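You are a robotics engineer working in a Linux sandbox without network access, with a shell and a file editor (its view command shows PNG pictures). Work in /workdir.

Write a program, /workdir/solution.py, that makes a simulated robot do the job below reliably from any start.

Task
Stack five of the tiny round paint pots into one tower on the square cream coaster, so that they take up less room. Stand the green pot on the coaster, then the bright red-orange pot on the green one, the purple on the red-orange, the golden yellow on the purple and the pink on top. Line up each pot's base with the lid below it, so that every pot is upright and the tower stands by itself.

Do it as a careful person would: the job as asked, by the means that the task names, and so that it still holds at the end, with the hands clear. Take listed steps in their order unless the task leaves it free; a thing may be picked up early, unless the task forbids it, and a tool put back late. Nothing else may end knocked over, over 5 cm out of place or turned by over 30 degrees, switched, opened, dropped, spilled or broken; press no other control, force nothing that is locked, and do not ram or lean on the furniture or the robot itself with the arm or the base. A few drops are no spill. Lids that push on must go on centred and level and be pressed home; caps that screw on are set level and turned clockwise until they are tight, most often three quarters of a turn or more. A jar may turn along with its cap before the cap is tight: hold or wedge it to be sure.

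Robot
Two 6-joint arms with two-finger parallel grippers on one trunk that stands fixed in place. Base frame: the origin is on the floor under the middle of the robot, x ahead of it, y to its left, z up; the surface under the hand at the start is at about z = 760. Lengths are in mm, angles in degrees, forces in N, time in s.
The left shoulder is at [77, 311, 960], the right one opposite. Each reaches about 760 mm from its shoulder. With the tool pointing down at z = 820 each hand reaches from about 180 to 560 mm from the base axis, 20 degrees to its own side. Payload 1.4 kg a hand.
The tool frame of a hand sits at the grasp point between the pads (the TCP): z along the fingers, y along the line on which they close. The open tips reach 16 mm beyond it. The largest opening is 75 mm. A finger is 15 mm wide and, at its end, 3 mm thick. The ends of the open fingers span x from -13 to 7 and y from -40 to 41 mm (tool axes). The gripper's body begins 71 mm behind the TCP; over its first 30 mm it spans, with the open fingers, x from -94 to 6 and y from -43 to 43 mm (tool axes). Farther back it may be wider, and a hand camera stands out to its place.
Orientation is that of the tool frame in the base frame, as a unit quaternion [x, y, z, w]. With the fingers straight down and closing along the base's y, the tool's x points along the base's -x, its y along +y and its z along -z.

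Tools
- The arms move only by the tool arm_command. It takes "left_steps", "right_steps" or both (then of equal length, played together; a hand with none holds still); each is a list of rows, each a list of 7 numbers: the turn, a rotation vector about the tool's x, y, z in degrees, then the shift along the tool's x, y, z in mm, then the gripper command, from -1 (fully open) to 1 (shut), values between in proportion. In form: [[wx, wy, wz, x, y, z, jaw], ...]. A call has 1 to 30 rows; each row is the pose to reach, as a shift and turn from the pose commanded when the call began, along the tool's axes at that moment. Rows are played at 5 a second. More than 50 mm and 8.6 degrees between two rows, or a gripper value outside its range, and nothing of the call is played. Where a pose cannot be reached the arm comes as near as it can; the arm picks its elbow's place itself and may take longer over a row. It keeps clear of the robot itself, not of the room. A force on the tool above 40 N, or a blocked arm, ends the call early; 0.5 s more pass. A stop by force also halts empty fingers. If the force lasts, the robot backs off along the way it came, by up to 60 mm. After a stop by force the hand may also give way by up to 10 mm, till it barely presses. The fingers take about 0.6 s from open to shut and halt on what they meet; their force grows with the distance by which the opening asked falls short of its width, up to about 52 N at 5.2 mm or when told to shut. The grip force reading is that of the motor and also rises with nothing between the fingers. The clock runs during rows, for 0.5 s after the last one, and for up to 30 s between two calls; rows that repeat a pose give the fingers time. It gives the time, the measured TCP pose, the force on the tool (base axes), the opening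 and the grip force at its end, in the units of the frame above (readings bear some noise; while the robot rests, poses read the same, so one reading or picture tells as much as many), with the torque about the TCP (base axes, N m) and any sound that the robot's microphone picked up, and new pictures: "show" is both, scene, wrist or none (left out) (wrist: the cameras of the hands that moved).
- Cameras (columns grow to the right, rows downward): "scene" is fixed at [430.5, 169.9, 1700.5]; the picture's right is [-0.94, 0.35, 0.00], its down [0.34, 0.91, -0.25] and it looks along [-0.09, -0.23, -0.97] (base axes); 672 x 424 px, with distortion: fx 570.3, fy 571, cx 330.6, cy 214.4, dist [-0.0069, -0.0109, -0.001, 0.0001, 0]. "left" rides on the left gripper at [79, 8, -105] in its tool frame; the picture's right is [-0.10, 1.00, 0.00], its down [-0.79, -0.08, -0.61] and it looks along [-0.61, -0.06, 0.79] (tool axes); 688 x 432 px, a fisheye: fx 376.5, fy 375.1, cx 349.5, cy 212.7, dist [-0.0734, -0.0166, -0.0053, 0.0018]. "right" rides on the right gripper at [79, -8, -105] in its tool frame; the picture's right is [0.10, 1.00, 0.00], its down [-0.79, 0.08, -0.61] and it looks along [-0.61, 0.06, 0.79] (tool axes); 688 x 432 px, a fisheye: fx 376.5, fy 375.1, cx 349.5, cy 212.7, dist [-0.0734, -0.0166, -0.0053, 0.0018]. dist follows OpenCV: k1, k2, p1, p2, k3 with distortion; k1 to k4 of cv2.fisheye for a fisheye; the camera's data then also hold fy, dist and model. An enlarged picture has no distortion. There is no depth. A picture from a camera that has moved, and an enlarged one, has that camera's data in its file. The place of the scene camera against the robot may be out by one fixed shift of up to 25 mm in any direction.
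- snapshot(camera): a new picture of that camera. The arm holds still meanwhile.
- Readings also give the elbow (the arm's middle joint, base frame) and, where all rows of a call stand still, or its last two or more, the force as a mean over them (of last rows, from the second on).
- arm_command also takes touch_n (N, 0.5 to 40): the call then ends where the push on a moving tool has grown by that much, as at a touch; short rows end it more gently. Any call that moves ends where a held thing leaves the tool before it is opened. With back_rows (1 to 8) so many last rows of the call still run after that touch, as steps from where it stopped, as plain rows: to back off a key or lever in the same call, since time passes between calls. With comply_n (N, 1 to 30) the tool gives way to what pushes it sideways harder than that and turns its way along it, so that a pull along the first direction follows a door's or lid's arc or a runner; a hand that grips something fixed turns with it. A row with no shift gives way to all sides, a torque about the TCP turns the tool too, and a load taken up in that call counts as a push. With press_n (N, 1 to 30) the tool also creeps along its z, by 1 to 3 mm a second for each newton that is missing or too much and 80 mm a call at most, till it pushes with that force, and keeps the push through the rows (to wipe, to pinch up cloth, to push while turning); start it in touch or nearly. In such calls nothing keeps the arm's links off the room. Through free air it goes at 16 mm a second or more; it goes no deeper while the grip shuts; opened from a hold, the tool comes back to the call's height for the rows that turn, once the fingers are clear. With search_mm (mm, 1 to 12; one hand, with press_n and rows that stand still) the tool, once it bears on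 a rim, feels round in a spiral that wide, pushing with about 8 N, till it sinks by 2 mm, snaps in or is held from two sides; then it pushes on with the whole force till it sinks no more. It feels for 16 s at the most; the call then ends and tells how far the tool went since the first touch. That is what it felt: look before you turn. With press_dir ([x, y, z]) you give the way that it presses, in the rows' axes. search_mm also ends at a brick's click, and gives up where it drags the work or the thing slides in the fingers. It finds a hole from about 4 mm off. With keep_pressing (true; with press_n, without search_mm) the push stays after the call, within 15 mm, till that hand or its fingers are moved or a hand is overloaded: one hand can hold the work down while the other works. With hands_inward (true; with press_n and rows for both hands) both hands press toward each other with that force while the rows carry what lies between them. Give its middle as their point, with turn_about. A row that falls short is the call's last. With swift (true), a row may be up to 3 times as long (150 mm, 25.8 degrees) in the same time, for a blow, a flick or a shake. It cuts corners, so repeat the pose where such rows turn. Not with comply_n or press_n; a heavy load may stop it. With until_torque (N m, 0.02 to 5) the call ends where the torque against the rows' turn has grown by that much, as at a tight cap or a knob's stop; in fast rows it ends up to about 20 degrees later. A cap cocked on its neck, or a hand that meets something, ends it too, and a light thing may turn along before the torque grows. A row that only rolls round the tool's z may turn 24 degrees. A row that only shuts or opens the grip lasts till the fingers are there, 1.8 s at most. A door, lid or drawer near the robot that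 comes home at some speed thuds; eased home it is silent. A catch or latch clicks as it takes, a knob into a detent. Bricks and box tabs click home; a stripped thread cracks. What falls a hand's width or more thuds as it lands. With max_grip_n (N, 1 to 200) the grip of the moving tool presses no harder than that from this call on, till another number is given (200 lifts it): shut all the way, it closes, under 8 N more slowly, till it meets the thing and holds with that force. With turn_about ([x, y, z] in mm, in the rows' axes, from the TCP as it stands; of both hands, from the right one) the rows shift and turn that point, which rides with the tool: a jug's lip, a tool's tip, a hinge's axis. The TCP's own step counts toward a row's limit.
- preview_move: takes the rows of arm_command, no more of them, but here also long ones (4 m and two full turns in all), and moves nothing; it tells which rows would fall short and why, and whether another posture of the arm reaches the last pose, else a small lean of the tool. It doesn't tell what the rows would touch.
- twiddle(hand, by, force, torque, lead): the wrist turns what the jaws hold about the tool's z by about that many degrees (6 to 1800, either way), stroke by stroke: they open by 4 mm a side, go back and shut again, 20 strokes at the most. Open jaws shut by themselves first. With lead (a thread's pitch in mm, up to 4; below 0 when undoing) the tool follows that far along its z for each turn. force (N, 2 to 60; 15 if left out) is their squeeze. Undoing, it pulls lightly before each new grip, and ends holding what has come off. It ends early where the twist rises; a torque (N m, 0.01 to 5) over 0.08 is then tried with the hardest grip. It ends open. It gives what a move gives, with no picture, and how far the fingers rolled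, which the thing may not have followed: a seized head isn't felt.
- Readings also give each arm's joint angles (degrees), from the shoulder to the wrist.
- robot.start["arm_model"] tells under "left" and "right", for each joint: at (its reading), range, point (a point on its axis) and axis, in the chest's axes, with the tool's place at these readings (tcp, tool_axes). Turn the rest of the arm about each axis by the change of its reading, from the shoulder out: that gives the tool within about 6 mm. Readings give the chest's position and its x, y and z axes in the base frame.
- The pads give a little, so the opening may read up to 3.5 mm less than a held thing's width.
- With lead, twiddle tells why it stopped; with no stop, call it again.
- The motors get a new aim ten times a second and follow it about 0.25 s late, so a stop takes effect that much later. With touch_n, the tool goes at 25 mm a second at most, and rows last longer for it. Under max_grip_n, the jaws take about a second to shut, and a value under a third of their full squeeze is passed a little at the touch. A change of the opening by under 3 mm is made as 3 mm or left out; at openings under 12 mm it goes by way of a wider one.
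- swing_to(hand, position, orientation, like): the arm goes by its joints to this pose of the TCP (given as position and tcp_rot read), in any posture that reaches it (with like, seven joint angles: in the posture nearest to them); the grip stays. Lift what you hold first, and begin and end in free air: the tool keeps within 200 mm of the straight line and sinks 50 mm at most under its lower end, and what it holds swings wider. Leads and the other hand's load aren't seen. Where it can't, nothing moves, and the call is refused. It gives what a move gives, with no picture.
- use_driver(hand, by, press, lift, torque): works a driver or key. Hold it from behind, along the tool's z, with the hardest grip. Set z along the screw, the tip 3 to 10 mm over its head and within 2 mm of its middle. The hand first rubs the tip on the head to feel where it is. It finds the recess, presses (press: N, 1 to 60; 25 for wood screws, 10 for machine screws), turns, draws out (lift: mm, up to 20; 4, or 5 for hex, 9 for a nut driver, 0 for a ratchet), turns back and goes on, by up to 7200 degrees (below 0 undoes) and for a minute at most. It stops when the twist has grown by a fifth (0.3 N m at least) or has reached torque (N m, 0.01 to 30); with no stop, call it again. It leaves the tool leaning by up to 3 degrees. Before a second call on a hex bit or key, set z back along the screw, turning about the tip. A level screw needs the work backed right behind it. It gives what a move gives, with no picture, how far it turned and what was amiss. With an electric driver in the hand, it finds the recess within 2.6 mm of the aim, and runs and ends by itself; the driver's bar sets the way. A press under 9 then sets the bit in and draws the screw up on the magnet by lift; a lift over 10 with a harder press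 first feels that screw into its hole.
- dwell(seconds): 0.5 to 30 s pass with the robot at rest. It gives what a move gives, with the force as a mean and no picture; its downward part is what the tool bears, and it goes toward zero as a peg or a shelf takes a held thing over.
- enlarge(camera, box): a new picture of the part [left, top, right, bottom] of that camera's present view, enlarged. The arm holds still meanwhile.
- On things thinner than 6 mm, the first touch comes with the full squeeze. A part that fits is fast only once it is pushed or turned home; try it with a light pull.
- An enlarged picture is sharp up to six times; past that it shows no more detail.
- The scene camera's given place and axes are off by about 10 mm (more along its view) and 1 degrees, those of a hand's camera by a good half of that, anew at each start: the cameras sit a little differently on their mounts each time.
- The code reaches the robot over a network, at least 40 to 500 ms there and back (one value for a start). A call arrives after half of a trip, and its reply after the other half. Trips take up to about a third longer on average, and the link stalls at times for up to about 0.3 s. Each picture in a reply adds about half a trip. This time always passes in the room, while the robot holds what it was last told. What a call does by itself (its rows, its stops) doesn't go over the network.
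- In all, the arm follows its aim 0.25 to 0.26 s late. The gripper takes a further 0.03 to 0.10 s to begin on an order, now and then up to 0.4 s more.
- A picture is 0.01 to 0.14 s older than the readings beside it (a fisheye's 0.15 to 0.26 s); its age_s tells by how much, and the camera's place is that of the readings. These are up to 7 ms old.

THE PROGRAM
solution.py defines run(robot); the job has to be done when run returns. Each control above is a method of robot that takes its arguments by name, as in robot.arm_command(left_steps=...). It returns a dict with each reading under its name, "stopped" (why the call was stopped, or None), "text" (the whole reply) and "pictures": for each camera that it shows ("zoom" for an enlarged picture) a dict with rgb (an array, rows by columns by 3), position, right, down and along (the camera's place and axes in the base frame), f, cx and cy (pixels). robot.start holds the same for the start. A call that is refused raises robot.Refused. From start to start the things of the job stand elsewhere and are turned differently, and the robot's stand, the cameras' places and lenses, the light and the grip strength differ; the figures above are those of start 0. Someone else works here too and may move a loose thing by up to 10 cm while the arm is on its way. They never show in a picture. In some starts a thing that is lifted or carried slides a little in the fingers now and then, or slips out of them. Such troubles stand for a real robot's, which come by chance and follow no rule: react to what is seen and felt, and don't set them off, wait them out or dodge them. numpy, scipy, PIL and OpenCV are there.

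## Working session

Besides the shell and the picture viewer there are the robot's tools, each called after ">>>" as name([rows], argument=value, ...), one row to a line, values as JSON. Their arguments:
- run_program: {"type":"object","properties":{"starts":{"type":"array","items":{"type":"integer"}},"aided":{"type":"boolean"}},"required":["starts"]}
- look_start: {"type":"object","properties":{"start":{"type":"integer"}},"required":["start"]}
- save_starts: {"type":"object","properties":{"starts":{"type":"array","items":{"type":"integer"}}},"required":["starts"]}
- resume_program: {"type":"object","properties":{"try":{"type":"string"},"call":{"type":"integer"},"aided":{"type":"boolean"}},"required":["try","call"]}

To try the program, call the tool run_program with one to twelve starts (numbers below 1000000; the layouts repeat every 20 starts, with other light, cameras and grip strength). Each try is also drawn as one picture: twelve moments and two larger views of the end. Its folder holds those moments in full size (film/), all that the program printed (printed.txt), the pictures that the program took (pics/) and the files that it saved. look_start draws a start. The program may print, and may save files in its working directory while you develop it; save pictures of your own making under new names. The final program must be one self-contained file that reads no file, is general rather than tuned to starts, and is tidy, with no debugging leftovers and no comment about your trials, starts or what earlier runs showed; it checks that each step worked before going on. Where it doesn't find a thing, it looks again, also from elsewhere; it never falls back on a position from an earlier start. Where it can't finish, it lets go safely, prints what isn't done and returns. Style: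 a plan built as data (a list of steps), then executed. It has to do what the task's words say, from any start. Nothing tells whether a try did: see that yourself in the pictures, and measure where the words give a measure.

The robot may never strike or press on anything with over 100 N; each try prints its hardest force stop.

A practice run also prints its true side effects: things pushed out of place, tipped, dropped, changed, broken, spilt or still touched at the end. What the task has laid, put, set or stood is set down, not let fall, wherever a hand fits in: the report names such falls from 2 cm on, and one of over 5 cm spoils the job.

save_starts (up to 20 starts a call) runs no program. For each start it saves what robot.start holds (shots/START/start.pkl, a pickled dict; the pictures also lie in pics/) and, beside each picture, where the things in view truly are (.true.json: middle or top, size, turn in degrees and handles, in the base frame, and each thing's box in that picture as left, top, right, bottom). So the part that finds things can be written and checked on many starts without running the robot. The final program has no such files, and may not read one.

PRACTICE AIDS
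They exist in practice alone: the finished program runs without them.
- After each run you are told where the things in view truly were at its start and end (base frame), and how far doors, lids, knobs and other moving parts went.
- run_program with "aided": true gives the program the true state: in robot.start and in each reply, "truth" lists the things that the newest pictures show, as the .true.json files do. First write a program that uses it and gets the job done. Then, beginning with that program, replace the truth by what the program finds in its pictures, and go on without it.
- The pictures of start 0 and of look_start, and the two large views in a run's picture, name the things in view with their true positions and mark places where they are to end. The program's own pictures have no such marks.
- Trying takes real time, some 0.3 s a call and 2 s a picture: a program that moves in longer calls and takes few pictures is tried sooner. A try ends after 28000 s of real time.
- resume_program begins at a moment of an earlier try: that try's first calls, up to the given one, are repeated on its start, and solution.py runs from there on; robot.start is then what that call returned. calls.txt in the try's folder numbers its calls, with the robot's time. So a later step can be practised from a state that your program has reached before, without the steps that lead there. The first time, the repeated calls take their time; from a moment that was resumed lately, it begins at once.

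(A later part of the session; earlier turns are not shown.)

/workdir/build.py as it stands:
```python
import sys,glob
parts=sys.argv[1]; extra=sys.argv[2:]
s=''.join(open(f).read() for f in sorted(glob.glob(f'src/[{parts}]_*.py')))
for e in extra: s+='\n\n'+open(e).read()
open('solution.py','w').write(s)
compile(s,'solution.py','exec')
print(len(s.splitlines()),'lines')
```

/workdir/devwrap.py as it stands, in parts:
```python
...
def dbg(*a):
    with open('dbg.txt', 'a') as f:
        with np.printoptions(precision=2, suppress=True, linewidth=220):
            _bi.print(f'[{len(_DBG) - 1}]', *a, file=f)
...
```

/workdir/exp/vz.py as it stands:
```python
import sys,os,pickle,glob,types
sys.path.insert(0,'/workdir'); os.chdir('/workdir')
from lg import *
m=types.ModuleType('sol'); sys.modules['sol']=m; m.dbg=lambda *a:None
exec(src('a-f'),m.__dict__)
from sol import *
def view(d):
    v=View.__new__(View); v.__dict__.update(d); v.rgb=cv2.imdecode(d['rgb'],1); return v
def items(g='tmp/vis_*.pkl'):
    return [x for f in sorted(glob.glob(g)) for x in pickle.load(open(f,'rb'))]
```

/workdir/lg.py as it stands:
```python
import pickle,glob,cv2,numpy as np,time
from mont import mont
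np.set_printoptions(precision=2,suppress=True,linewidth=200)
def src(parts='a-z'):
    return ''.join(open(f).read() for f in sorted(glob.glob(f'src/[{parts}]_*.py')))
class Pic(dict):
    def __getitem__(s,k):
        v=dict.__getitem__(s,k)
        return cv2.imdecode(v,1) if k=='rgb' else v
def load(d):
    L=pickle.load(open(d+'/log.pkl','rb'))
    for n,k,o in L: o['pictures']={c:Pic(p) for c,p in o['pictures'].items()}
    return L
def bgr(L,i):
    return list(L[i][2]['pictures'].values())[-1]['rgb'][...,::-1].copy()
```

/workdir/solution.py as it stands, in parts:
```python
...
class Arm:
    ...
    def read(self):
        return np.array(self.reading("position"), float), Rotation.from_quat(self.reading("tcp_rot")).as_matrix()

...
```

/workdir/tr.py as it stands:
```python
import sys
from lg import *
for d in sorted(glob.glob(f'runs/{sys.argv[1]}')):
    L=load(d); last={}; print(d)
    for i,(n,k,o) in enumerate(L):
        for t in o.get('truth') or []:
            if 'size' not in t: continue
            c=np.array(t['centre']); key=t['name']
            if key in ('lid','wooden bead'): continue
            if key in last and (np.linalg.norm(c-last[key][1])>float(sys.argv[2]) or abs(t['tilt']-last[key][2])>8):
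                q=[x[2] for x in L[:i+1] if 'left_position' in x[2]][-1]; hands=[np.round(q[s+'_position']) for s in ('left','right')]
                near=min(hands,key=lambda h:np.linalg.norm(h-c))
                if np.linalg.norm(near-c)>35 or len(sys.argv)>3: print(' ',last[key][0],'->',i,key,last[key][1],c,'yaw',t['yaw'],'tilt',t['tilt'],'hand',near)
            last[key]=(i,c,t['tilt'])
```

>>> run_program(starts=[24,29,17,18,19,23], aided=true)

```text
start 24: the program ran to its end; ended at 407 s after 250 calls; force stops 0; side effects: none; picture: runs/018_start24/film.png
truly, at the start (base frame, mm): green paint pot middle [431.0, 134.0, 769.0], turned 135.0 degrees; square clay coaster middle [479.0, 4.0, 764.0], turned -106.0 degrees; orange paint pot middle [622.0, -28.0, 769.0], turned 135.0 degrees; purple paint pot middle [516.0, 120.0, 769.0], turned 135.0 degrees; yellow paint pot middle [403.0, 49.0, 769.0], turned 135.0 degrees; pink paint pot middle [566.0, -85.0, 769.0], turned 135.0 degrees; green paint pot lid middle [432.0, 134.0, 779.0], turned to -0.0 degrees (shut 0.0, open 150.0); tea light carton lid middle [418.0, -293.0, 829.0], turned to -0.0 degrees (shut 0.0, open 170.0); yellow paint pot lid middle [403.0, 49.0, 779.0], turned to -0.0 degrees (shut 0.0, open 150.0); tea light carton middle [417.0, -292.0, 794.0], turned 125.0 degrees; lid middle [477.0, -325.0, 868.0], turned 135.0 degrees; purple paint pot lid middle [517.0, 120.0, 779.0], turned to -0.0 degrees (shut 0.0, open 150.0); oil bottle middle [477.0, -325.0, 816.0], turned 135.0 degrees; pink paint pot lid middle [566.0, -85.0, 779.0], turned to -0.0 degrees (shut 0.0, open 150.0); toffee bag middle [560.0, -285.0, 785.0], turned 120.0 degrees; sticky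 note pad middle [643.0, -220.0, 784.0], turned 130.0 degrees
truly, at the end (base frame, mm): green paint pot middle [479.0, 4.0, 777.0], turned 53.0 degrees; square clay coaster middle [479.0, 4.0, 764.0], turned -106.0 degrees; orange paint pot middle [479.0, 4.0, 797.0], turned 147.0 degrees; purple paint pot middle [478.0, 4.0, 817.0], turned 135.0 degrees; yellow paint pot middle [478.0, 3.0, 837.0], turned 138.0 degrees; pink paint pot middle [479.0, 4.0, 857.0], turned 135.0 degrees; damp clay cup middle [276.0, -565.0, 789.0], turned 135.0 degrees; ware board middle [262.0, -573.0, 764.0], turned 135.0 degrees; damp clay bowl middle [309.0, -639.0, 785.0], turned 135.0 degrees; wooden potter's rib middle [105.0, -572.0, 762.0], turned 155.0 degrees; wire loop tool middle [198.0, -662.0, 765.0], turned 139.0 degrees; rubber stamp middle [120.0, -679.0, 799.0], turned 149.0 degrees; dial middle [28.0, -636.0, 808.0], turned to 0.0 degrees (shut 0.0, open 355.0); kitchen timer middle [28.0, -636.0, 777.0], turned -165.0 degrees; tea light carton lid middle [418.0, -293.0, 829.0], turned to -0.0 degrees (shut 0.0, open 170.0); lid middle [477.0, -325.0, 868.0], turned 135.0 degrees
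truly, parts that move: green paint pot lid turns from 0 (shut) to 150 (open) degrees: -0 at the start, -0 to -0 on the way, -0 at the end; tea light carton lid turns from 0 (shut) to 170 (open) degrees: -0 at the start, -0 to -0 on the way, -0 at the end; yellow paint pot lid turns from 0 (shut) to 150 (open) degrees: -0 at the start, -0 to -0 on the way, -0 at the end; purple paint pot lid turns from 0 (shut) to 150 (open) degrees: -0 at the start, -0 to -0 on the way, -0 at the end; pink paint pot lid turns from 0 (shut) to 150 (open) degrees: -0 at the start, -0 to -0 on the way, 0 at the end; orange paint pot lid turns from 0 (shut) to 150 (open) degrees: -0 at the start, -0 to -0 on the way, -0 at the end; brown paint pot lid turns from 0 (shut) to 150 (open) degrees: -0 at the start, -0 to -0 on the way, -0 at the end; dial turns from 0 (shut) to 355 (open) degrees: 0 at the start, 0 to 0 on the way, 0 at the end
The five pots stand in one tower.

start 29: the program ran to its end; ended at 325 s after 232 calls; force stops 0; side effects: none; picture: runs/018_start29/film.png
truly, at the start (base frame, mm): green paint pot middle [361.0, 64.0, 769.0], turned 135.0 degrees; square clay coaster middle [371.0, -185.0, 764.0], turned 67.0 degrees; orange paint pot middle [552.0, -99.0, 769.0], turned 135.0 degrees; purple paint pot middle [445.0, 49.0, 769.0], turned 135.0 degrees; yellow paint pot middle [332.0, -21.0, 769.0], turned 135.0 degrees; pink paint pot middle [495.0, -156.0, 769.0], turned 135.0 degrees; green paint pot lid middle [361.0, 63.0, 779.0], turned to -0.0 degrees (shut 0.0, open 150.0); tea light carton lid middle [347.0, -364.0, 829.0], turned to -0.0 degrees (shut 0.0, open 170.0); lid middle [406.0, -395.0, 868.0], turned 135.0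 degrees; tea light carton middle [346.0, -362.0, 794.0], turned 125.0 degrees; yellow paint pot lid middle [333.0, -22.0, 779.0], turned to -0.0 degrees (shut 0.0, open 150.0); purple paint pot lid middle [446.0, 49.0, 779.0], turned to -0.0 degrees (shut 0.0, open 150.0); oil bottle middle [406.0, -395.0, 816.0], turned 135.0 degrees; pink paint pot lid middle [495.0, -156.0, 779.0], turned to -0.0 degrees (shut 0.0, open 150.0); toffee bag middle [489.0, -355.0, 785.0], turned 120.0 degrees; sticky note pad middle [572.0, -291.0, 784.0], turned 130.0 degrees
truly, at the end (base frame, mm): green paint pot middle [373.0, -185.0, 777.0], turned -165.0 degrees; square clay coaster middle [371.0, -185.0, 764.0], turned 67.0 degrees; orange paint pot middle [373.0, -185.0, 797.0], turned 134.0 degrees; purple paint pot middle [375.0, -184.0, 817.0], turned -163.0 degrees; yellow paint pot middle [375.0, -185.0, 837.0], turned 136.0 degrees; pink paint pot middle [376.0, -186.0, 857.0], turned 135.0 degrees; damp clay cup middle [206.0, -636.0, 789.0], turned 135.0 degrees; lid middle [406.0, -395.0, 868.0], turned 135.0 degrees; tea light carton lid middle [347.0, -364.0, 829.0], turned to -0.0 degrees (shut 0.0, open 170.0); ware board middle [191.0, -643.0, 764.0], turned 135.0 degrees; damp clay bowl middle [238.0, -709.0, 785.0], turned 135.0 degrees; tea light carton middle [346.0, -362.0, 794.0], turned 125.0 degrees; oil bottle middle [406.0, -395.0, 816.0], turned 135.0 degrees; brown paint pot lid middle [400.0, -683.0, 779.0], turned to -0.0 degrees (shut 0.0, open 150.0); wooden potter's rib middle [34.0, -643.0, 762.0], turned 155.0 degrees; brown paint pot middle [400.0, -682.0, 769.0], turned 135.0 degrees
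truly, parts that move: green paint pot lid turns from 0 (shut) to 150 (open) degrees: -0 at the start, -0 to -0 on the way, -0 at the end; tea light carton lid turns from 0 (shut) to 170 (open) degrees: -0 at the start, -0 to -0 on the way, -0 at the end; yellow paint pot lid turns from 0 (shut) to 150 (open) degrees: -0 at the start, -0 to -0 on the way, -0 at the end; purple paint pot lid turns from 0 (shut) to 150 (open) degrees: -0 at the start, -0 to -0 on the way, -0 at the end; pink paint pot lid turns from 0 (shut) to 150 (open) degrees: -0 at the start, -0 to -0 on the way, -0 at the end; orange paint pot lid turns from 0 (shut) to 150 (open) degrees: -0 at the start, -0 to -0 on the way, -0 at the end; brown paint pot lid turns from 0 (shut) to 150 (open) degrees: -0 at the start, -0 to -0 on the way, -0 at the end
The five pots stand in one tower.

start 17: the program ran to its end; ended at 349 s after 235 calls; force stops 0; side effects: none; picture: runs/018_start17/film.png
truly, at the start (base frame, mm): green paint pot middle [361.0, 64.0, 769.0], turned 135.0 degrees; square clay coaster middle [344.0, -107.0, 764.0], turned -125.0 degrees; orange paint pot middle [552.0, -99.0, 769.0], turned 135.0 degrees; purple paint pot middle [445.0, 49.0, 769.0], turned 135.0 degrees; yellow paint pot middle [332.0, -21.0, 769.0], turned 135.0 degrees; pink paint pot middle [495.0, -156.0, 769.0], turned 135.0 degrees; green paint pot lid middle [361.0, 63.0, 779.0], turned to -0.0 degrees (shut 0.0, open 150.0); yellow paint pot lid middle [333.0, -22.0, 779.0], turned to -0.0 degrees (shut 0.0, open 150.0); purple paint pot lid middle [446.0, 49.0, 779.0], turned to -0.0 degrees (shut 0.0, open 150.0); tea light carton lid middle [347.0, -364.0,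 829.0], turned to -0.0 degrees (shut 0.0, open 170.0); lid middle [406.0, -395.0, 868.0], turned 135.0 degrees; tea light carton middle [346.0, -362.0, 794.0], turned 125.0 degrees; pink paint pot lid middle [495.0, -156.0, 779.0], turned to -0.0 degrees (shut 0.0, open 150.0); oil bottle middle [406.0, -395.0, 816.0], turned 135.0 degrees; orange paint pot lid middle [552.0, -99.0, 779.0], turned to -0.0 degrees (shut 0.0, open 150.0); toffee bag middle [489.0, -355.0, 785.0], turned 120.0 degrees
truly, at the end (base frame, mm): green paint pot middle [343.0, -109.0, 777.0], turned 143.0 degrees; square clay coaster middle [344.0, -107.0, 764.0], turned -125.0 degrees; orange paint pot middle [344.0, -109.0, 797.0], turned 135.0 degrees; purple paint pot middle [344.0, -110.0, 817.0], turned 135.0 degrees; yellow paint pot middle [344.0, -110.0, 837.0], turned 136.0 degrees; pink paint pot middle [344.0, -110.0, 857.0], turned 135.0 degrees; damp clay cup middle [206.0, -636.0, 789.0], turned 135.0 degrees; ware board middle [191.0, -643.0, 764.0], turned 135.0 degrees; lid middle [406.0, -395.0, 868.0], turned 135.0 degrees; tea light carton lid middle [347.0, -364.0, 829.0], turned to -0.0 degrees (shut 0.0, open 170.0); damp clay bowl middle [238.0, -709.0, 785.0], turned 135.0 degrees; tea light carton middle [346.0, -362.0, 794.0], turned 125.0 degrees; oil bottle middle [406.0, -395.0, 816.0], turned 135.0 degrees; wooden potter's rib middle [34.0, -643.0, 762.0], turned 155.0 degrees; wire loop tool middle [127.0, -733.0, 765.0], turned 139.0 degrees; brown paint pot lid middle [400.0, -683.0, 779.0], turned to -0.0 degrees (shut 0.0, open 150.0)
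truly, parts that move: green paint pot lid turns from 0 (shut) to 150 (open) degrees: -0 at the start, -0 to -0 on the way, -0 at the end; yellow paint pot lid turns from 0 (shut) to 150 (open) degrees: -0 at the start, -0 to -0 on the way, -0 at the end; purple paint pot lid turns from 0 (shut) to 150 (open) degrees: -0 at the start, -0 to -0 on the way, -0 at the end; tea light carton lid turns from 0 (shut) to 170 (open) degrees: -0 at the start, -0 to -0 on the way, -0 at the end; pink paint pot lid turns from 0 (shut) to 150 (open) degrees: -0 at the start, -0 to -0 on the way, -0 at the end; orange paint pot lid turns from 0 (shut) to 150 (open) degrees: -0 at the start, -0 to -0 on the way, -0 at the end; brown paint pot lid turns from 0 (shut) to 150 (open) degrees: -0 at the start, -0 to -0 on the way, -0 at the end
Setback at 'approach': the green pot is not where it was.
The five pots stand in one tower.

start 18: the program ran to its end; ended at 427 s after 233 calls; force stops 0; side effects: none; picture: runs/018_start18/film.png
truly, at the start (base frame, mm): green paint pot middle [396.0, 99.0, 769.0], turned 135.0 degrees; square clay coaster middle [527.0, 23.0, 764.0], turned -33.0 degrees; orange paint pot middle [587.0, -64.0, 769.0], turned 135.0 degrees; purple paint pot middle [481.0, 85.0, 769.0], turned 135.0 degrees; yellow paint pot middle [368.0, 14.0, 769.0], turned 135.0 degrees; pink paint pot middle [530.0, -120.0, 769.0], turned 135.0 degrees; yellow paint pot lid middle [368.0, 14.0, 779.0], turned to -0.0 degrees (shut 0.0, open 150.0); green paint pot lid middle [396.0, 99.0, 779.0], turned to -0.0 degrees (shut 0.0, open 150.0); tea light carton lid middle [382.0, -329.0, 829.0], turned to -0.0 degrees (shut 0.0, open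 170.0); pink paint pot lid middle [531.0, -121.0, 779.0], turned to -0.0 degrees (shut 0.0, open 150.0); tea light carton middle [381.0, -327.0, 794.0], turned 125.0 degrees; purple paint pot lid middle [481.0, 84.0, 779.0], turned to -0.0 degrees (shut 0.0, open 150.0); lid middle [442.0, -360.0, 868.0], turned 135.0 degrees; oil bottle middle [442.0, -360.0, 816.0], turned 135.0 degrees; orange paint pot lid middle [587.0, -64.0, 779.0], turned to -0.0 degrees (shut 0.0, open 150.0); toffee bag middle [525.0, -320.0, 785.0], turned 120.0 degrees
truly, at the end (base frame, mm): green paint pot middle [526.0, 26.0, 777.0], turned 138.0 degrees; square clay coaster middle [527.0, 23.0, 764.0], turned -34.0 degrees; orange paint pot middle [526.0, 24.0, 797.0], turned -174.0 degrees; purple paint pot middle [526.0, 24.0, 817.0], turned 135.0 degrees; yellow paint pot middle [525.0, 24.0, 837.0], turned 131.0 degrees; pink paint pot middle [525.0, 24.0, 857.0], turned -160.0 degrees; damp clay cup middle [241.0, -600.0, 789.0], turned 135.0 degrees; ware board middle [226.0, -608.0, 764.0], turned 135.0 degrees; lid middle [442.0, -360.0, 868.0], turned 135.0 degrees; tea light carton lid middle [382.0, -329.0, 829.0], turned to -0.0 degrees (shut 0.0, open 170.0); damp clay bowl middle [274.0, -674.0, 785.0], turned 135.0 degrees; tea light carton middle [381.0, -327.0, 794.0], turned 125.0 degrees; oil bottle middle [442.0, -360.0, 816.0], turned 135.0 degrees; wooden potter's rib middle [70.0, -608.0, 762.0], turned 155.0 degrees; wire loop tool middle [163.0, -697.0, 765.0], turned 139.0 degrees; brown paint pot lid middle [435.0, -647.0, 779.0], turned to -0.0 degrees (shut 0.0, open 150.0)
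truly, parts that move: yellow paint pot lid turns from 0 (shut) to 150 (open) degrees: -0 at the start, -0 to -0 on the way, -0 at the end; green paint pot lid turns from 0 (shut) to 150 (open) degrees: -0 at the start, -0 to -0 on the way, -0 at the end; tea light carton lid turns from 0 (shut) to 170 (open) degrees: -0 at the start, -0 to -0 on the way, -0 at the end; pink paint pot lid turns from 0 (shut) to 150 (open) degrees: -0 at the start, -0 to -0 on the way, -0 at the end; purple paint pot lid turns from 0 (shut) to 150 (open) degrees: -0 at the start, -0 to -0 on the way, -0 at the end; orange paint pot lid turns from 0 (shut) to 150 (open) degrees: -0 at the start, -0 to -0 on the way, -0 at the end; brown paint pot lid turns from 0 (shut) to 150 (open) degrees: -0 at the start, -0 to -0 on the way, -0 at the end
Setback at 'approach': the red-orange pot is not where it was.
The five pots stand in one tower.

start 19: the program ran to its end; ended at 358 s after 237 calls; force stops 0; side effects: none; picture: runs/018_start19/film.png
truly, at the start (base frame, mm): green paint pot middle [396.0, 99.0, 769.0], turned 135.0 degrees; square clay coaster middle [435.0, -47.0, 764.0], turned -128.0 degrees; orange paint pot middle [587.0, -64.0, 769.0], turned 135.0 degrees; purple paint pot middle [481.0, 85.0, 769.0], turned 135.0 degrees; yellow paint pot middle [368.0, 14.0, 769.0], turned 135.0 degrees; pink paint pot middle [530.0, -120.0, 769.0], turned 135.0 degrees; yellow paint pot lid middle [368.0, 14.0, 779.0], turned to -0.0 degrees (shut 0.0, open 150.0); tea light carton lid middle [382.0, -329.0, 829.0], turned to -0.0 degrees (shut 0.0, open 170.0); green paint pot lid middle [396.0, 99.0, 779.0], turned to -0.0 degrees (shut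 0.0, open 150.0); tea light carton middle [381.0, -327.0, 794.0], turned 125.0 degrees; lid middle [442.0, -360.0, 868.0], turned 135.0 degrees; pink paint pot lid middle [531.0, -121.0, 779.0], turned to -0.0 degrees (shut 0.0, open 150.0); purple paint pot lid middle [481.0, 84.0, 779.0], turned to -0.0 degrees (shut 0.0, open 150.0); oil bottle middle [442.0, -360.0, 816.0], turned 135.0 degrees; orange paint pot lid middle [587.0, -64.0, 779.0], turned to -0.0 degrees (shut 0.0, open 150.0); toffee bag middle [525.0, -320.0, 785.0], turned 120.0 degrees
truly, at the end (base frame, mm): green paint pot middle [435.0, -47.0, 777.0], turned 136.0 degrees; square clay coaster middle [435.0, -47.0, 764.0], turned -128.0 degrees; orange paint pot middle [433.0, -46.0, 797.0], turned 135.0 degrees; purple paint pot middle [433.0, -46.0, 817.0], turned 135.0 degrees; yellow paint pot middle [433.0, -44.0, 837.0], turned 135.0 degrees; pink paint pot middle [432.0, -44.0, 857.0], turned 146.0 degrees; damp clay cup middle [241.0, -600.0, 789.0], turned 135.0 degrees; ware board middle [226.0, -608.0, 764.0], turned 135.0 degrees; damp clay bowl middle [274.0, -674.0, 785.0], turned 135.0 degrees; wooden potter's rib middle [70.0, -608.0, 762.0], turned 155.0 degrees; tea light carton lid middle [382.0, -329.0, 829.0], turned to -0.0 degrees (shut 0.0, open 170.0); lid middle [442.0, -360.0, 868.0], turned 135.0 degrees; wire loop tool middle [163.0, -697.0, 765.0], turned 139.0 degrees; tea light carton middle [381.0, -327.0, 794.0], turned 125.0 degrees; rubber stamp middle [85.0, -714.0, 799.0], turned 149.0 degrees; dial middle [-7.0, -672.0, 808.0], turned to 0.0 degrees (shut 0.0, open 355.0)
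truly, parts that move: yellow paint pot lid turns from 0 (shut) to 150 (open) degrees: -0 at the start, -0 to -0 on the way, -0 at the end; tea light carton lid turns from 0 (shut) to 170 (open) degrees: -0 at the start, -0 to -0 on the way, -0 at the end; green paint pot lid turns from 0 (shut) to 150 (open) degrees: -0 at the start, -0 to -0 on the way, -0 at the end; pink paint pot lid turns from 0 (shut) to 150 (open) degrees: -0 at the start, -0 to -0 on the way, -0 at the end; purple paint pot lid turns from 0 (shut) to 150 (open) degrees: -0 at the start, -0 to -0 on the way, -0 at the end; orange paint pot lid turns from 0 (shut) to 150 (open) degrees: -0 at the start, -0 to -0 on the way, -0 at the end; brown paint pot lid turns from 0 (shut) to 150 (open) degrees: -0 at the start, -0 to -0 on the way, -0 at the end; dial turns from 0 (shut) to 355 (open) degrees: 0 at the start, 0 to 0 on the way, 0 at the end
The five pots stand in one tower.

start 23: the program ran to its end; ended at 329 s after 230 calls; force stops 0; side effects: none; picture: runs/018_start23/film.png
truly, at the start (base frame, mm): green paint pot middle [431.0, 134.0, 769.0], turned 135.0 degrees; square clay coaster middle [537.0, 35.0, 764.0], turned -108.0 degrees; orange paint pot middle [622.0, -28.0, 769.0], turned 135.0 degrees; purple paint pot middle [516.0, 120.0, 769.0], turned 135.0 degrees; yellow paint pot middle [403.0, 49.0, 769.0], turned 135.0 degrees; pink paint pot middle [566.0, -85.0, 769.0], turned 135.0 degrees; tea light carton lid middle [418.0, -293.0, 829.0], turned to -0.0 degrees (shut 0.0, open 170.0); tea light carton middle [417.0, -292.0, 794.0], turned 125.0 degrees; lid middle [477.0, -325.0, 868.0], turned 135.0 degrees; yellow paint pot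 lid middle [403.0, 49.0, 779.0], turned to -0.0 degrees (shut 0.0, open 150.0); oil bottle middle [477.0, -325.0, 816.0], turned 135.0 degrees; pink paint pot lid middle [566.0, -85.0, 779.0], turned to -0.0 degrees (shut 0.0, open 150.0); toffee bag middle [560.0, -285.0, 785.0], turned 120.0 degrees; green paint pot lid middle [432.0, 134.0, 779.0], turned to -0.0 degrees (shut 0.0, open 150.0); orange paint pot lid middle [623.0, -29.0, 779.0], turned to -0.0 degrees (shut 0.0, open 150.0); sticky note pad middle [643.0, -220.0, 784.0], turned 130.0 degrees
truly, at the end (base frame, mm): green paint pot middle [535.0, 36.0, 777.0], turned 135.0 degrees; square clay coaster middle [537.0, 35.0, 764.0], turned -108.0 degrees; orange paint pot middle [535.0, 36.0, 797.0], turned 135.0 degrees; purple paint pot middle [536.0, 36.0, 817.0], turned 133.0 degrees; yellow paint pot middle [535.0, 37.0, 837.0], turned 130.0 degrees; pink paint pot middle [535.0, 37.0, 857.0], turned 134.0 degrees; damp clay cup middle [276.0, -565.0, 789.0], turned 135.0 degrees; ware board middle [262.0, -573.0, 764.0], turned 135.0 degrees; damp clay bowl middle [309.0, -639.0, 785.0], turned 135.0 degrees; wire loop tool middle [198.0, -662.0, 765.0], turned 139.0 degrees; wooden potter's rib middle [105.0, -572.0, 762.0], turned 155.0 degrees; rubber stamp middle [120.0, -679.0, 799.0], turned 149.0 degrees; dial middle [28.0, -636.0, 808.0], turned to 0.0 degrees (shut 0.0, open 355.0); kitchen timer middle [28.0, -636.0, 777.0], turned -165.0 degrees; ware card middle [194.0, -767.0, 760.0], turned 126.0 degrees; round clay coaster middle [339.0, -750.0, 764.0], turned 135.0 degrees
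truly, parts that move: tea light carton lid turns from 0 (shut) to 170 (open) degrees: -0 at the start, -0 to -0 on the way, -0 at the end; yellow paint pot lid turns from 0 (shut) to 150 (open) degrees: -0 at the start, -0 to -0 on the way, -0 at the end; pink paint pot lid turns from 0 (shut) to 150 (open) degrees: -0 at the start, -0 to -0 on the way, -0 at the end; green paint pot lid turns from 0 (shut) to 150 (open) degrees: -0 at the start, -0 to -0 on the way, -0 at the end; orange paint pot lid turns from 0 (shut) to 150 (open) degrees: -0 at the start, -0 to -0 on the way, -0 at the end; brown paint pot lid turns from 0 (shut) to 150 (open) degrees: -0 at the start, -0 to -0 on the way, -0 at the end; purple paint pot lid turns from 0 (shut) to 150 (open) degrees: -0 at the start, -0 to -0 on the way, -0 at the end; dial turns from 0 (shut) to 355 (open) degrees: 0 at the start, 0 to 0 on the way, 0 at the end
The five pots stand in one tower.
```

```bash
cd /workdir/exp; python3 a1.py '018_*'; cd ..; for d in runs/018_*; do echo $d $(grep -c "\] lower" $d/dbg.txt) $(grep -c "\] descend" $d/dbg.txt) $(grep "scale" $d/dbg.txt); done; python3 tr.py '018_*' 6
```

```text
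runs/018_start17
 71 green  r tilt  1 pre [-2.1  1.   5.7] last [-2.1  0.1  5.7] q 0.79 lean 0.1 miss [-0.4 -0.9  1.5] chk [-1.1 -1.1 -0.8] true [nan nan]
106 red-or r tilt  0 pre [-1.4  0.4  6.1] last [-1.7  0.1  4.6] q 0.83 lean 0.2 miss [-0.  0.  1.] chk [-0.3  0.  -0.3] true [-0.6 -0.8]
160 purple r tilt  0 pre [-1.7  0.2  4.2] last [-1.7  0.1  3.5] q 0.82 lean 0.0 miss [-0.2 -0.8  2. ] chk [ 0.1 -0.6  0.9] true [ 0.9 -0.5]
198 yellow r tilt  2 pre [-1.2  0.4  7.7] last [-1.2  0.1  9.2] q 0.82 lean 0.5 miss [ 0.1 -0.4  1.7] chk [-0.3 -0.3  0.9] true [0. 0.]
229 pink   r tilt  0 pre [-1.7 -1.3  6. ] last [-1.7  0.1  5.4] q 0.76 lean 0.2 miss [-0.2  0.1  2.4] chk [0.1 0.2 0.1] true [0. 0.]
runs/018_start18
 73 green  l tilt 16 pre [0.1 0.4 6. ] last [ 0.5 -0.2  7.5] q 0.76 lean 0.2 miss [-0.8  1.3  2.3] chk [-1.6  1.4 -0.1] true [nan nan]
120 red-or r tilt 24 pre [-1.9 -0.5  6.2] last [-1.9  0.2  6. ] q 0.73 lean 0.1 miss [ 0.  -0.5  0.1] chk [-0.3 -1.   0.2] true [ 0. -2.]
153 purple l tilt 21 pre [-1.9  0.3  5.3] last [-0.1 -0.2  6. ] q 0.79 lean 0.1 miss [ 0.5 -0.4  0.8] chk [ 1.  -0.3 -0.4] true [0.8 0.6]
187 yellow l tilt 20 pre [-1.  -1.   5.9] last [ 0.5 -0.2 10. ] q 0.73 lean 0.1 miss [-0.2 -0.4  1.4] chk [-1.1 -0.3 -0.1] true [-0.8 -0.6]
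227 pink   r tilt 28 pre [-0.8  0.   8. ] last [ 0.8  0.3 11.2] q 0.69 lean 0.1 miss [0.2 0.1 0.7] chk [-0.7  0.3  0.2] true [0. 0.]
runs/018_start19
 78 green  r tilt  0 pre [-1.6  1.   8.5] last [-1.6  0.4  5.9] q 0.82 lean 0.1 miss [0.1 0.5 1.6] chk [ 0.1  0.8 -0.1] true [nan nan]
115 red-or r tilt 27 pre [-3.4  0.3  3.9] last [-4.   0.4  2.7] q 0.68 lean 0.2 miss [-0.2 -0.   1.5] chk [-2.1 -0.1 -0.2] true [-2.2  0.3]
151 purple l tilt 16 pre [-1.5 -1.   5.8] last [-1.5 -0.1  5.9] q 0.75 lean 0.1 miss [-0.1  0.3  0.9] chk [-0.   0.3 -0. ] true [0. 0.]
188 yellow r tilt  1 pre [-2.5 -0.6  5.8] last [-2.5  0.4  5.4] q 0.80 lean 0.2 miss [ 0.7 -0.7  2.3] chk [ 1.2 -1.  -0. ] true [ 1.5 -1.3]
232 pink   r tilt 24 pre [-1.3 -0.7  6.4] last [-2.6  0.4  3.6] q 0.85 lean 0.2 miss [ 0.3 -1.1  1.5] chk [-0.7 -0.3 -0. ] true [-0.5 -0.9]
runs/018_start23
 58 green  l tilt 15 pre [-3.2  0.1  5.4] last [-3.  -0.2  5.9] q 0.74 lean 0.4 miss [-1.3 -0.7  1.2] chk [-2.7 -0.6  0. ] true [nan nan]
104 red-or l tilt 38 pre [-3.8 -0.4  5.8] last [-3.1 -0.3  6.7] q 0.59 lean 0.4 miss [0.4 0.8 1.1] chk [-1.   0.8  0.8] true [0.8 0.6]
147 purple l tilt 18 pre [-1.9 -0.2  6. ] last [-0.7 -0.1  7.4] q 0.71 lean 0.1 miss [0.3 0.3 0.9] chk [0.3 0.4 0. ] true [0. 0.]
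181 yellow l tilt 19 pre [-2.8  0.2  5. ] last [ 0.4 -0.2  8. ] q 0.67 lean 0.2 miss [-0.3 -0.2  0.1] chk [-0.3 -0.   0.1] true [-1.4  0.1]
224 pink   l tilt 35 pre [-3.3  0.1  3.9] last [-2.9 -0.   4.5] q 0.61 lean 0.3 miss [-0.8 -0.3  1.1] chk [ 0.  -0.6 -0.3] true [0. 0.]
runs/018_start24
 79 green  l tilt  0 pre [-1.3 -0.1  5.6] last [-1.3 -0.2  4.5] q 0.86 lean 0.1 miss [-0.2  0.5  2.2] chk [ 0.8  0.4 -0.4] true [nan nan]
122 red-or r tilt 35 pre [-4.   0.1  5. ] last [-2.   0.3  7.8] q 0.60 lean 0.2 miss [-0.8  0.1  0.9] chk [-0.9  0.3  0.2] true [0. 0.]
180 purple l tilt 16 pre [-3.4  0.8  5.4] last [-3.8 -0.2  4.2] q 0.80 lean 0.1 miss [-0.9 -0.8  0.1] chk [-0.1 -0.8 -0.1] true [-0.5 -0.9]
211 yellow l tilt 15 pre [-2.6  0.1  6.5] last [ 0.2 -0.2  7.9] q 0.72 lean 0.2 miss [0.6 0.6 1.4] chk [ 0.8 -0.   0.1] true [ 0.5 -0.9]
245 pink   r tilt 35 pre [-1.8  0.1  5. ] last [-2.   0.4  4.6] q 0.68 lean 0.2 miss [-0.4  0.5  1. ] chk [-0.2  0.5 -0. ] true [0.8 1.1]
runs/018_start29
 68 green  r tilt  0 pre [-3.1 -0.6  6.9] last [-3.1  0.1  6.9] q 0.81 lean 0.4 miss [1.4 0.2 1.2] chk [1.3 0.2 0. ] true [nan nan]
114 red-or r tilt 20 pre [-1.  -0.6  7.7] last [-2.1  0.1  4.9] q 0.79 lean 0.1 miss [0.  0.1 1.3] chk [-0.   0.2  0.5] true [0. 0.]
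151 purple r tilt  2 pre [-1.   0.4  5.1] last [-0.9  0.1  7.7] q 0.72 lean 0.3 miss [1.1 0.2 2.4] chk [1.1 0.2 1.5] true [2.1 0.6]
194 yellow r tilt  1 pre [-1.8 -1.1  6.9] last [-1.8  0.1  7. ] q 0.85 lean 0.2 miss [-0.1 -0.6  1.6] chk [ 0.6 -0.5  0.8] true [ 0.9 -0.5]
226 pink   r tilt  0 pre [-1.8  0.1  6.4] last [-2.4  0.1  6. ] q 0.77 lean 0.2 miss [-0.3  0.5  1.8] chk [-1.  -0.3  0.6] true [-1.4 -0.4]
runs/018_start17 21 8 [44] scale 1.0034511224743958
runs/018_start18 20 9 [37] scale 1.0080772251666923
runs/018_start19 20 14 [36] scale 1.0217895505425691
runs/018_start23 21 12 [37] scale 1.0230151394212534
runs/018_start24 27 6 [42] scale 1.0363500884688293
runs/018_start29 21 12 [38] scale 1.0046713203616142
runs/018_start17
  33 -> 34 green paint pot [361.  64. 769.] [375.   4. 769.] yaw 141.0 tilt 0 hand [367.  62. 832.]
  34 -> 35 green paint pot [375.   4. 769.] [382. -21. 769.] yaw 142.0 tilt 0 hand [366.  62. 830.]
runs/018_start18
  80 -> 81 orange paint pot [587. -64. 769.] [564. -64. 769.] yaw 130.0 tilt 0 hand [587. -55. 838.]
  81 -> 82 orange paint pot [564. -64. 769.] [513. -64. 769.] yaw 126.0 tilt 0 hand [587. -55. 836.]
  215 -> 216 pink paint pot [536.  15. 880.] [525.  23. 864.] yaw -160.0 tilt 1 hand [518.  38. 895.]
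runs/018_start19
runs/018_start23
runs/018_start24
runs/018_start29
```

View /workdir/runs/018_start24/film.png

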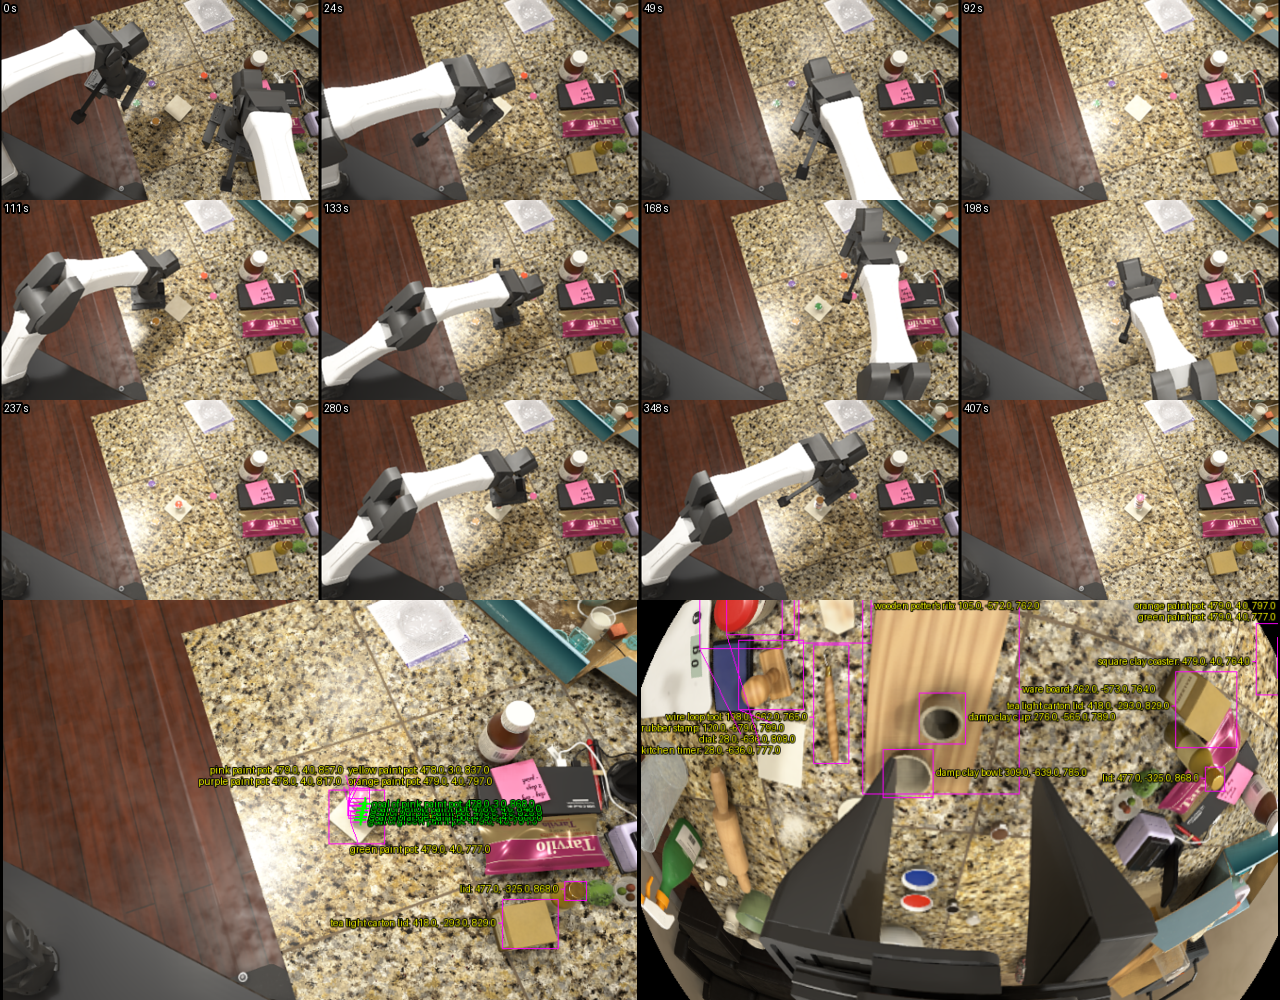

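```bash
cd /workdir/exp; cat > g1.py <<'E'
from vz import *
for d in sorted(glob.glob('runs/'+sys.argv[1])):
    L=load(d); print(d); prev=None
    for i,(n,k,o) in enumerate(L):
        if n=='arm_command':
            s='left' if 'left_steps' in k else 'right'; r=np.array(k[s+'_steps'])
            if len(r)==1 and not np.abs(r[0,:6]).any() and r[0,6]!=1-2*46/75:
                print(' ',i,s[0],'shut' if r[0,6]>0.9 else 'open',(np.array(o[s+'_position'])-prev[s+'_position']).round(1),'dt',round(o['time_s']-prev['time_s'],1),'w',o[s+'_grip_width'],o[s+'_grasp_force'],end=' |')
                if r[0,6]<0.9: print()
        if 'left_position' in o: prev=o
E
python3 g1.py '018_*'; cat > s1.py <<'E'
from vz import *
for d in sorted(glob.glob('runs/'+sys.argv[1])):
    V=pickle.load(open(d+'/vis.pkl','rb')); last=None; out=[]
    for x in V:
        if x['kind']=='held':
            if not x['result']: out.append(f"{x['i']}:unseen"); continue
            p,A=x['pose']; c=(x['result']['centre']-p)@A; n=x['result']['normal']@A
            if last and last[0]==x['name'] and x['i']-last[3]<9 and (np.linalg.norm(c-last[1])>0.8 or np.degrees(np.arccos(min(1,n@last[2])))>2.5): out.append(f"{x['i']}:{x['name']} {(c-last[1]).round(1)} {np.degrees(np.arccos(min(1,n@last[2]))):.0f}deg")
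            last=(x['name'],c,n,x['i'])
    print(d,*out,sep='; ')
E
python3 s1.py '01[458]_*'
```

```text
runs/018_start17
  57 r shut [ 0.5 -0.4 -0.4] dt 3.5 w 24.4 14.4 |  72 r open [-0.1  0.3 -0.1] dt 2.3 w 56.6 0.1 |
  88 r shut [ 0.   0.9 -1.3] dt 3.3 w 24.4 14.2 |  107 r open [ 0.2 -0.1 -0.1] dt 2.1 w 56.6 0.1 |
  126 r shut [-0.5 -0.3  0.4] dt 3.8 w 24.4 15.6 |  161 r open [0.5 0.1 0.1] dt 2.1 w 56.6 0.0 |
  177 r shut [1.8 1.1 0.8] dt 3.5 w 24.6 15.5 |  199 r open [0.1 0.  0. ] dt 2.1 w 55.7 0.1 |
  217 r shut [ 0.1 -0.1 -0.2] dt 3.4 w 24.4 14.7 |  230 r open [0. 0. 0.] dt 2.2 w 55.4 0.1 |
runs/018_start18
  56 l shut [-0.3 -0.3  0.1] dt 4.0 w 24.3 14.6 |  74 l open [ 0.5 -0.2  0.1] dt 3.0 w 56.6 0.1 |
  99 r shut [0.4 0.7 1.3] dt 4.0 w 24.7 14.2 |  121 r open [1.7 0.6 6.4] dt 2.9 w 55.5 0.1 |
  138 l shut [ 1.1 -0.3  1.2] dt 4.2 w 24.3 15.4 |  154 l open [ 0.3 -0.4 -0.2] dt 2.9 w 56.6 0.1 |
  169 l shut [ 0.6  0.  -0.1] dt 4.2 w 24.3 15.1 |  188 l open [ 0.1 -0.7  1.4] dt 3.1 w 56.6 0.0 |
  193 l open [-0.2  0.1  0. ] dt 1.0 w 56.6 0.1 |
  195 r open [ 0.3 -0.5  0. ] dt 1.0 w 55.5 0.3 |
  209 r shut [1.7 0.3 0.4] dt 4.0 w 24.3 14.6 |  228 r open [0.4 0.  0.4] dt 3.0 w 56.6 0.2 |
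runs/018_start19
  64 r shut [ 0.3  0.7 -0.5] dt 3.3 w 24.4 15.0 |  79 r open [1.5 0.5 0.1] dt 2.3 w 56.4 0.0 |
  97 r shut [ 0.1  0.2 -1.1] dt 3.3 w 24.7 15.0 |  116 r open [-0.2  0.5  0.2] dt 2.2 w 55.6 0.0 |
  133 l shut [0.8 0.2 1.3] dt 3.4 w 24.4 14.8 |  152 l open [0.3 0.1 0.1] dt 2.3 w 56.4 0.0 |
  173 r shut [-0.7  0.8  0.1] dt 3.7 w 24.4 15.2 |  189 r open [-0.6  0.   0.3] dt 2.3 w 56.4 0.1 |
  208 r shut [-2.1 -1.2 -2.8] dt 3.6 w 24.7 14.4 |  233 r open [ 0.9  0.3 -0.3] dt 2.2 w 55.6 0.1 |
runs/018_start23
  47 l shut [ 0.5 -0.2  0.3] dt 3.1 w 24.4 16.0 |  59 l open [-0.1  0.1 -0.3] dt 2.5 w 56.5 0.0 |
  86 l shut [ 1.  -0.3  1.2] dt 3.3 w 24.4 15.8 |  105 l open [ 0.4  0.5 -0.1] dt 3.4 w 55.4 0.1 |
  123 l shut [ 0.2 -0.4  0.4] dt 3.1 w 24.4 16.2 |  148 l open [ 0.9 -0.2  4.3] dt 2.1 w 56.5 0.0 |
  163 l shut [ 1.3 -1.2  0.7] dt 3.3 w 24.4 14.8 |  182 l open [ 0.   0.2 -0.1] dt 2.1 w 56.3 0.2 |
  203 l shut [-0.1 -1.2  3.8] dt 3.3 w 24.6 15.3 |  225 l open [ 0.6 -0.6  0.7] dt 2.2 w 55.7 0.1 |
  230 l open [0. 0. 0.] dt 0.8 w 55.7 0.1 |
runs/018_start24
  56 l shut [-0.2  1.5  0.3] dt 3.5 w 24.4 16.0 |  80 l open [-0.1 -0.1 -0.2] dt 2.6 w 56.4 0.0 |
  101 r shut [0.6 0.3 2.6] dt 3.3 w 25.8 14.9 |  123 r open [0.  0.3 0.2] dt 3.8 w 55.6 0.0 |
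  144 l shut [-0.7 -0.1 -0.8] dt 3.8 w 24.6 14.6 |  181 l open [ 0.8 -0.2  0.5] dt 2.5 w 55.6 0.0 |
  196 l shut [ 1.5 -1.   1.1] dt 3.6 w 24.4 15.0 |  212 l open [0.4 0.3 0.2] dt 2.4 w 56.4 0.0 |
  230 r shut [-0.4 -0.4 -0.1] dt 3.5 w 24.4 14.7 |  246 r open [ 0.3  0.4 -0.1] dt 2.5 w 56.4 0.1 |
runs/018_start29
  54 r shut [ 0.2 -0.2 -0.1] dt 3.3 w 24.7 16.8 |  69 r open [-0.2 -0.1  0. ] dt 1.9 w 55.6 0.1 |
  87 r shut [-0.9 -0.1 -1.7] dt 3.3 w 24.7 11.5 |  115 r open [0.5 0.1 0.1] dt 1.9 w 55.6 0.0 |
  136 r shut [2.2 1.6 1.4] dt 3.3 w 24.7 12.0 |  152 r open [ 0.2 -0.2  0. ] dt 1.9 w 55.6 0.1 |
  173 r shut [1.2 1.3 1.1] dt 3.2 w 24.7 12.6 |  195 r open [0.1 0.2 0.1] dt 2.1 w 55.6 0.0 |
  211 r shut [-1.3 -0.6 -0.1] dt 3.1 w 24.4 16.4 |  227 r open [0.8 0.7 0.1] dt 2.0 w 56.4 0.0 |
  232 r open [ 0.  -0.1  0. ] dt 0.8 w 56.4 0.0 |Traceback (most recent call last):
  File "/workdir/exp/s1.py", line 3, in <module>
    V=pickle.load(open(d+'/vis.pkl','rb')); last=None; out=[]
                  ~~~~^^^^^^^^^^^^^^^^^^^
FileNotFoundError: [Errno 2] No such file or directory: 'runs/014_start1/vis.pkl'
```

```bash
cd /workdir/exp; python3 s1.py '01[58]_*'; cd ..; cat > fin.py <<'E'
import glob,re
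s=''.join(open(f).read() for f in sorted(glob.glob('src/[a-f]_*.py')))
s=''.join(l for l in s.splitlines(True) if not l.lstrip().startswith('dbg('))
s=re.sub(r'\n{4,}','\n\n\n',s)
assert 'dbg' not in s
compile(s,'solution.py','exec'); open('solution.py','w').write(s); print(len(s.splitlines()),'lines')
E
python3 build.py a-f devwrap.py
```

```text
runs/015_start22
runs/015_start24
runs/015_start28; 59:green [ 0.9  0.1 -1.2] 1deg
runs/015_start29; 141:purple [-1.1 -0.  -1.7] 3deg
runs/015_start3
runs/015_start31
runs/015_start6
runs/015_start7
runs/018_start17
runs/018_start18; 61:green [ 0.4 -0.   1.5] 0deg; 174:yellow [1.4 0.  3.8] 0deg; 218:pink [1.6 0.1 3.1] 0deg
runs/018_start19
runs/018_start23; 128:purple [1.2 0.  1.3] 2deg; 168:yellow [1.5 0.  3.3] 1deg; 208:pink [ 0.7 -0.2  1. ] 0deg
runs/018_start24; 106:red-orange [-0.2 -0.8 -0.3] 1deg; 201:yellow [1.1 0.  0.8] 1deg
runs/018_start29; 141:purple [0.1 0.1 1.2] 2deg
1372 lines
```

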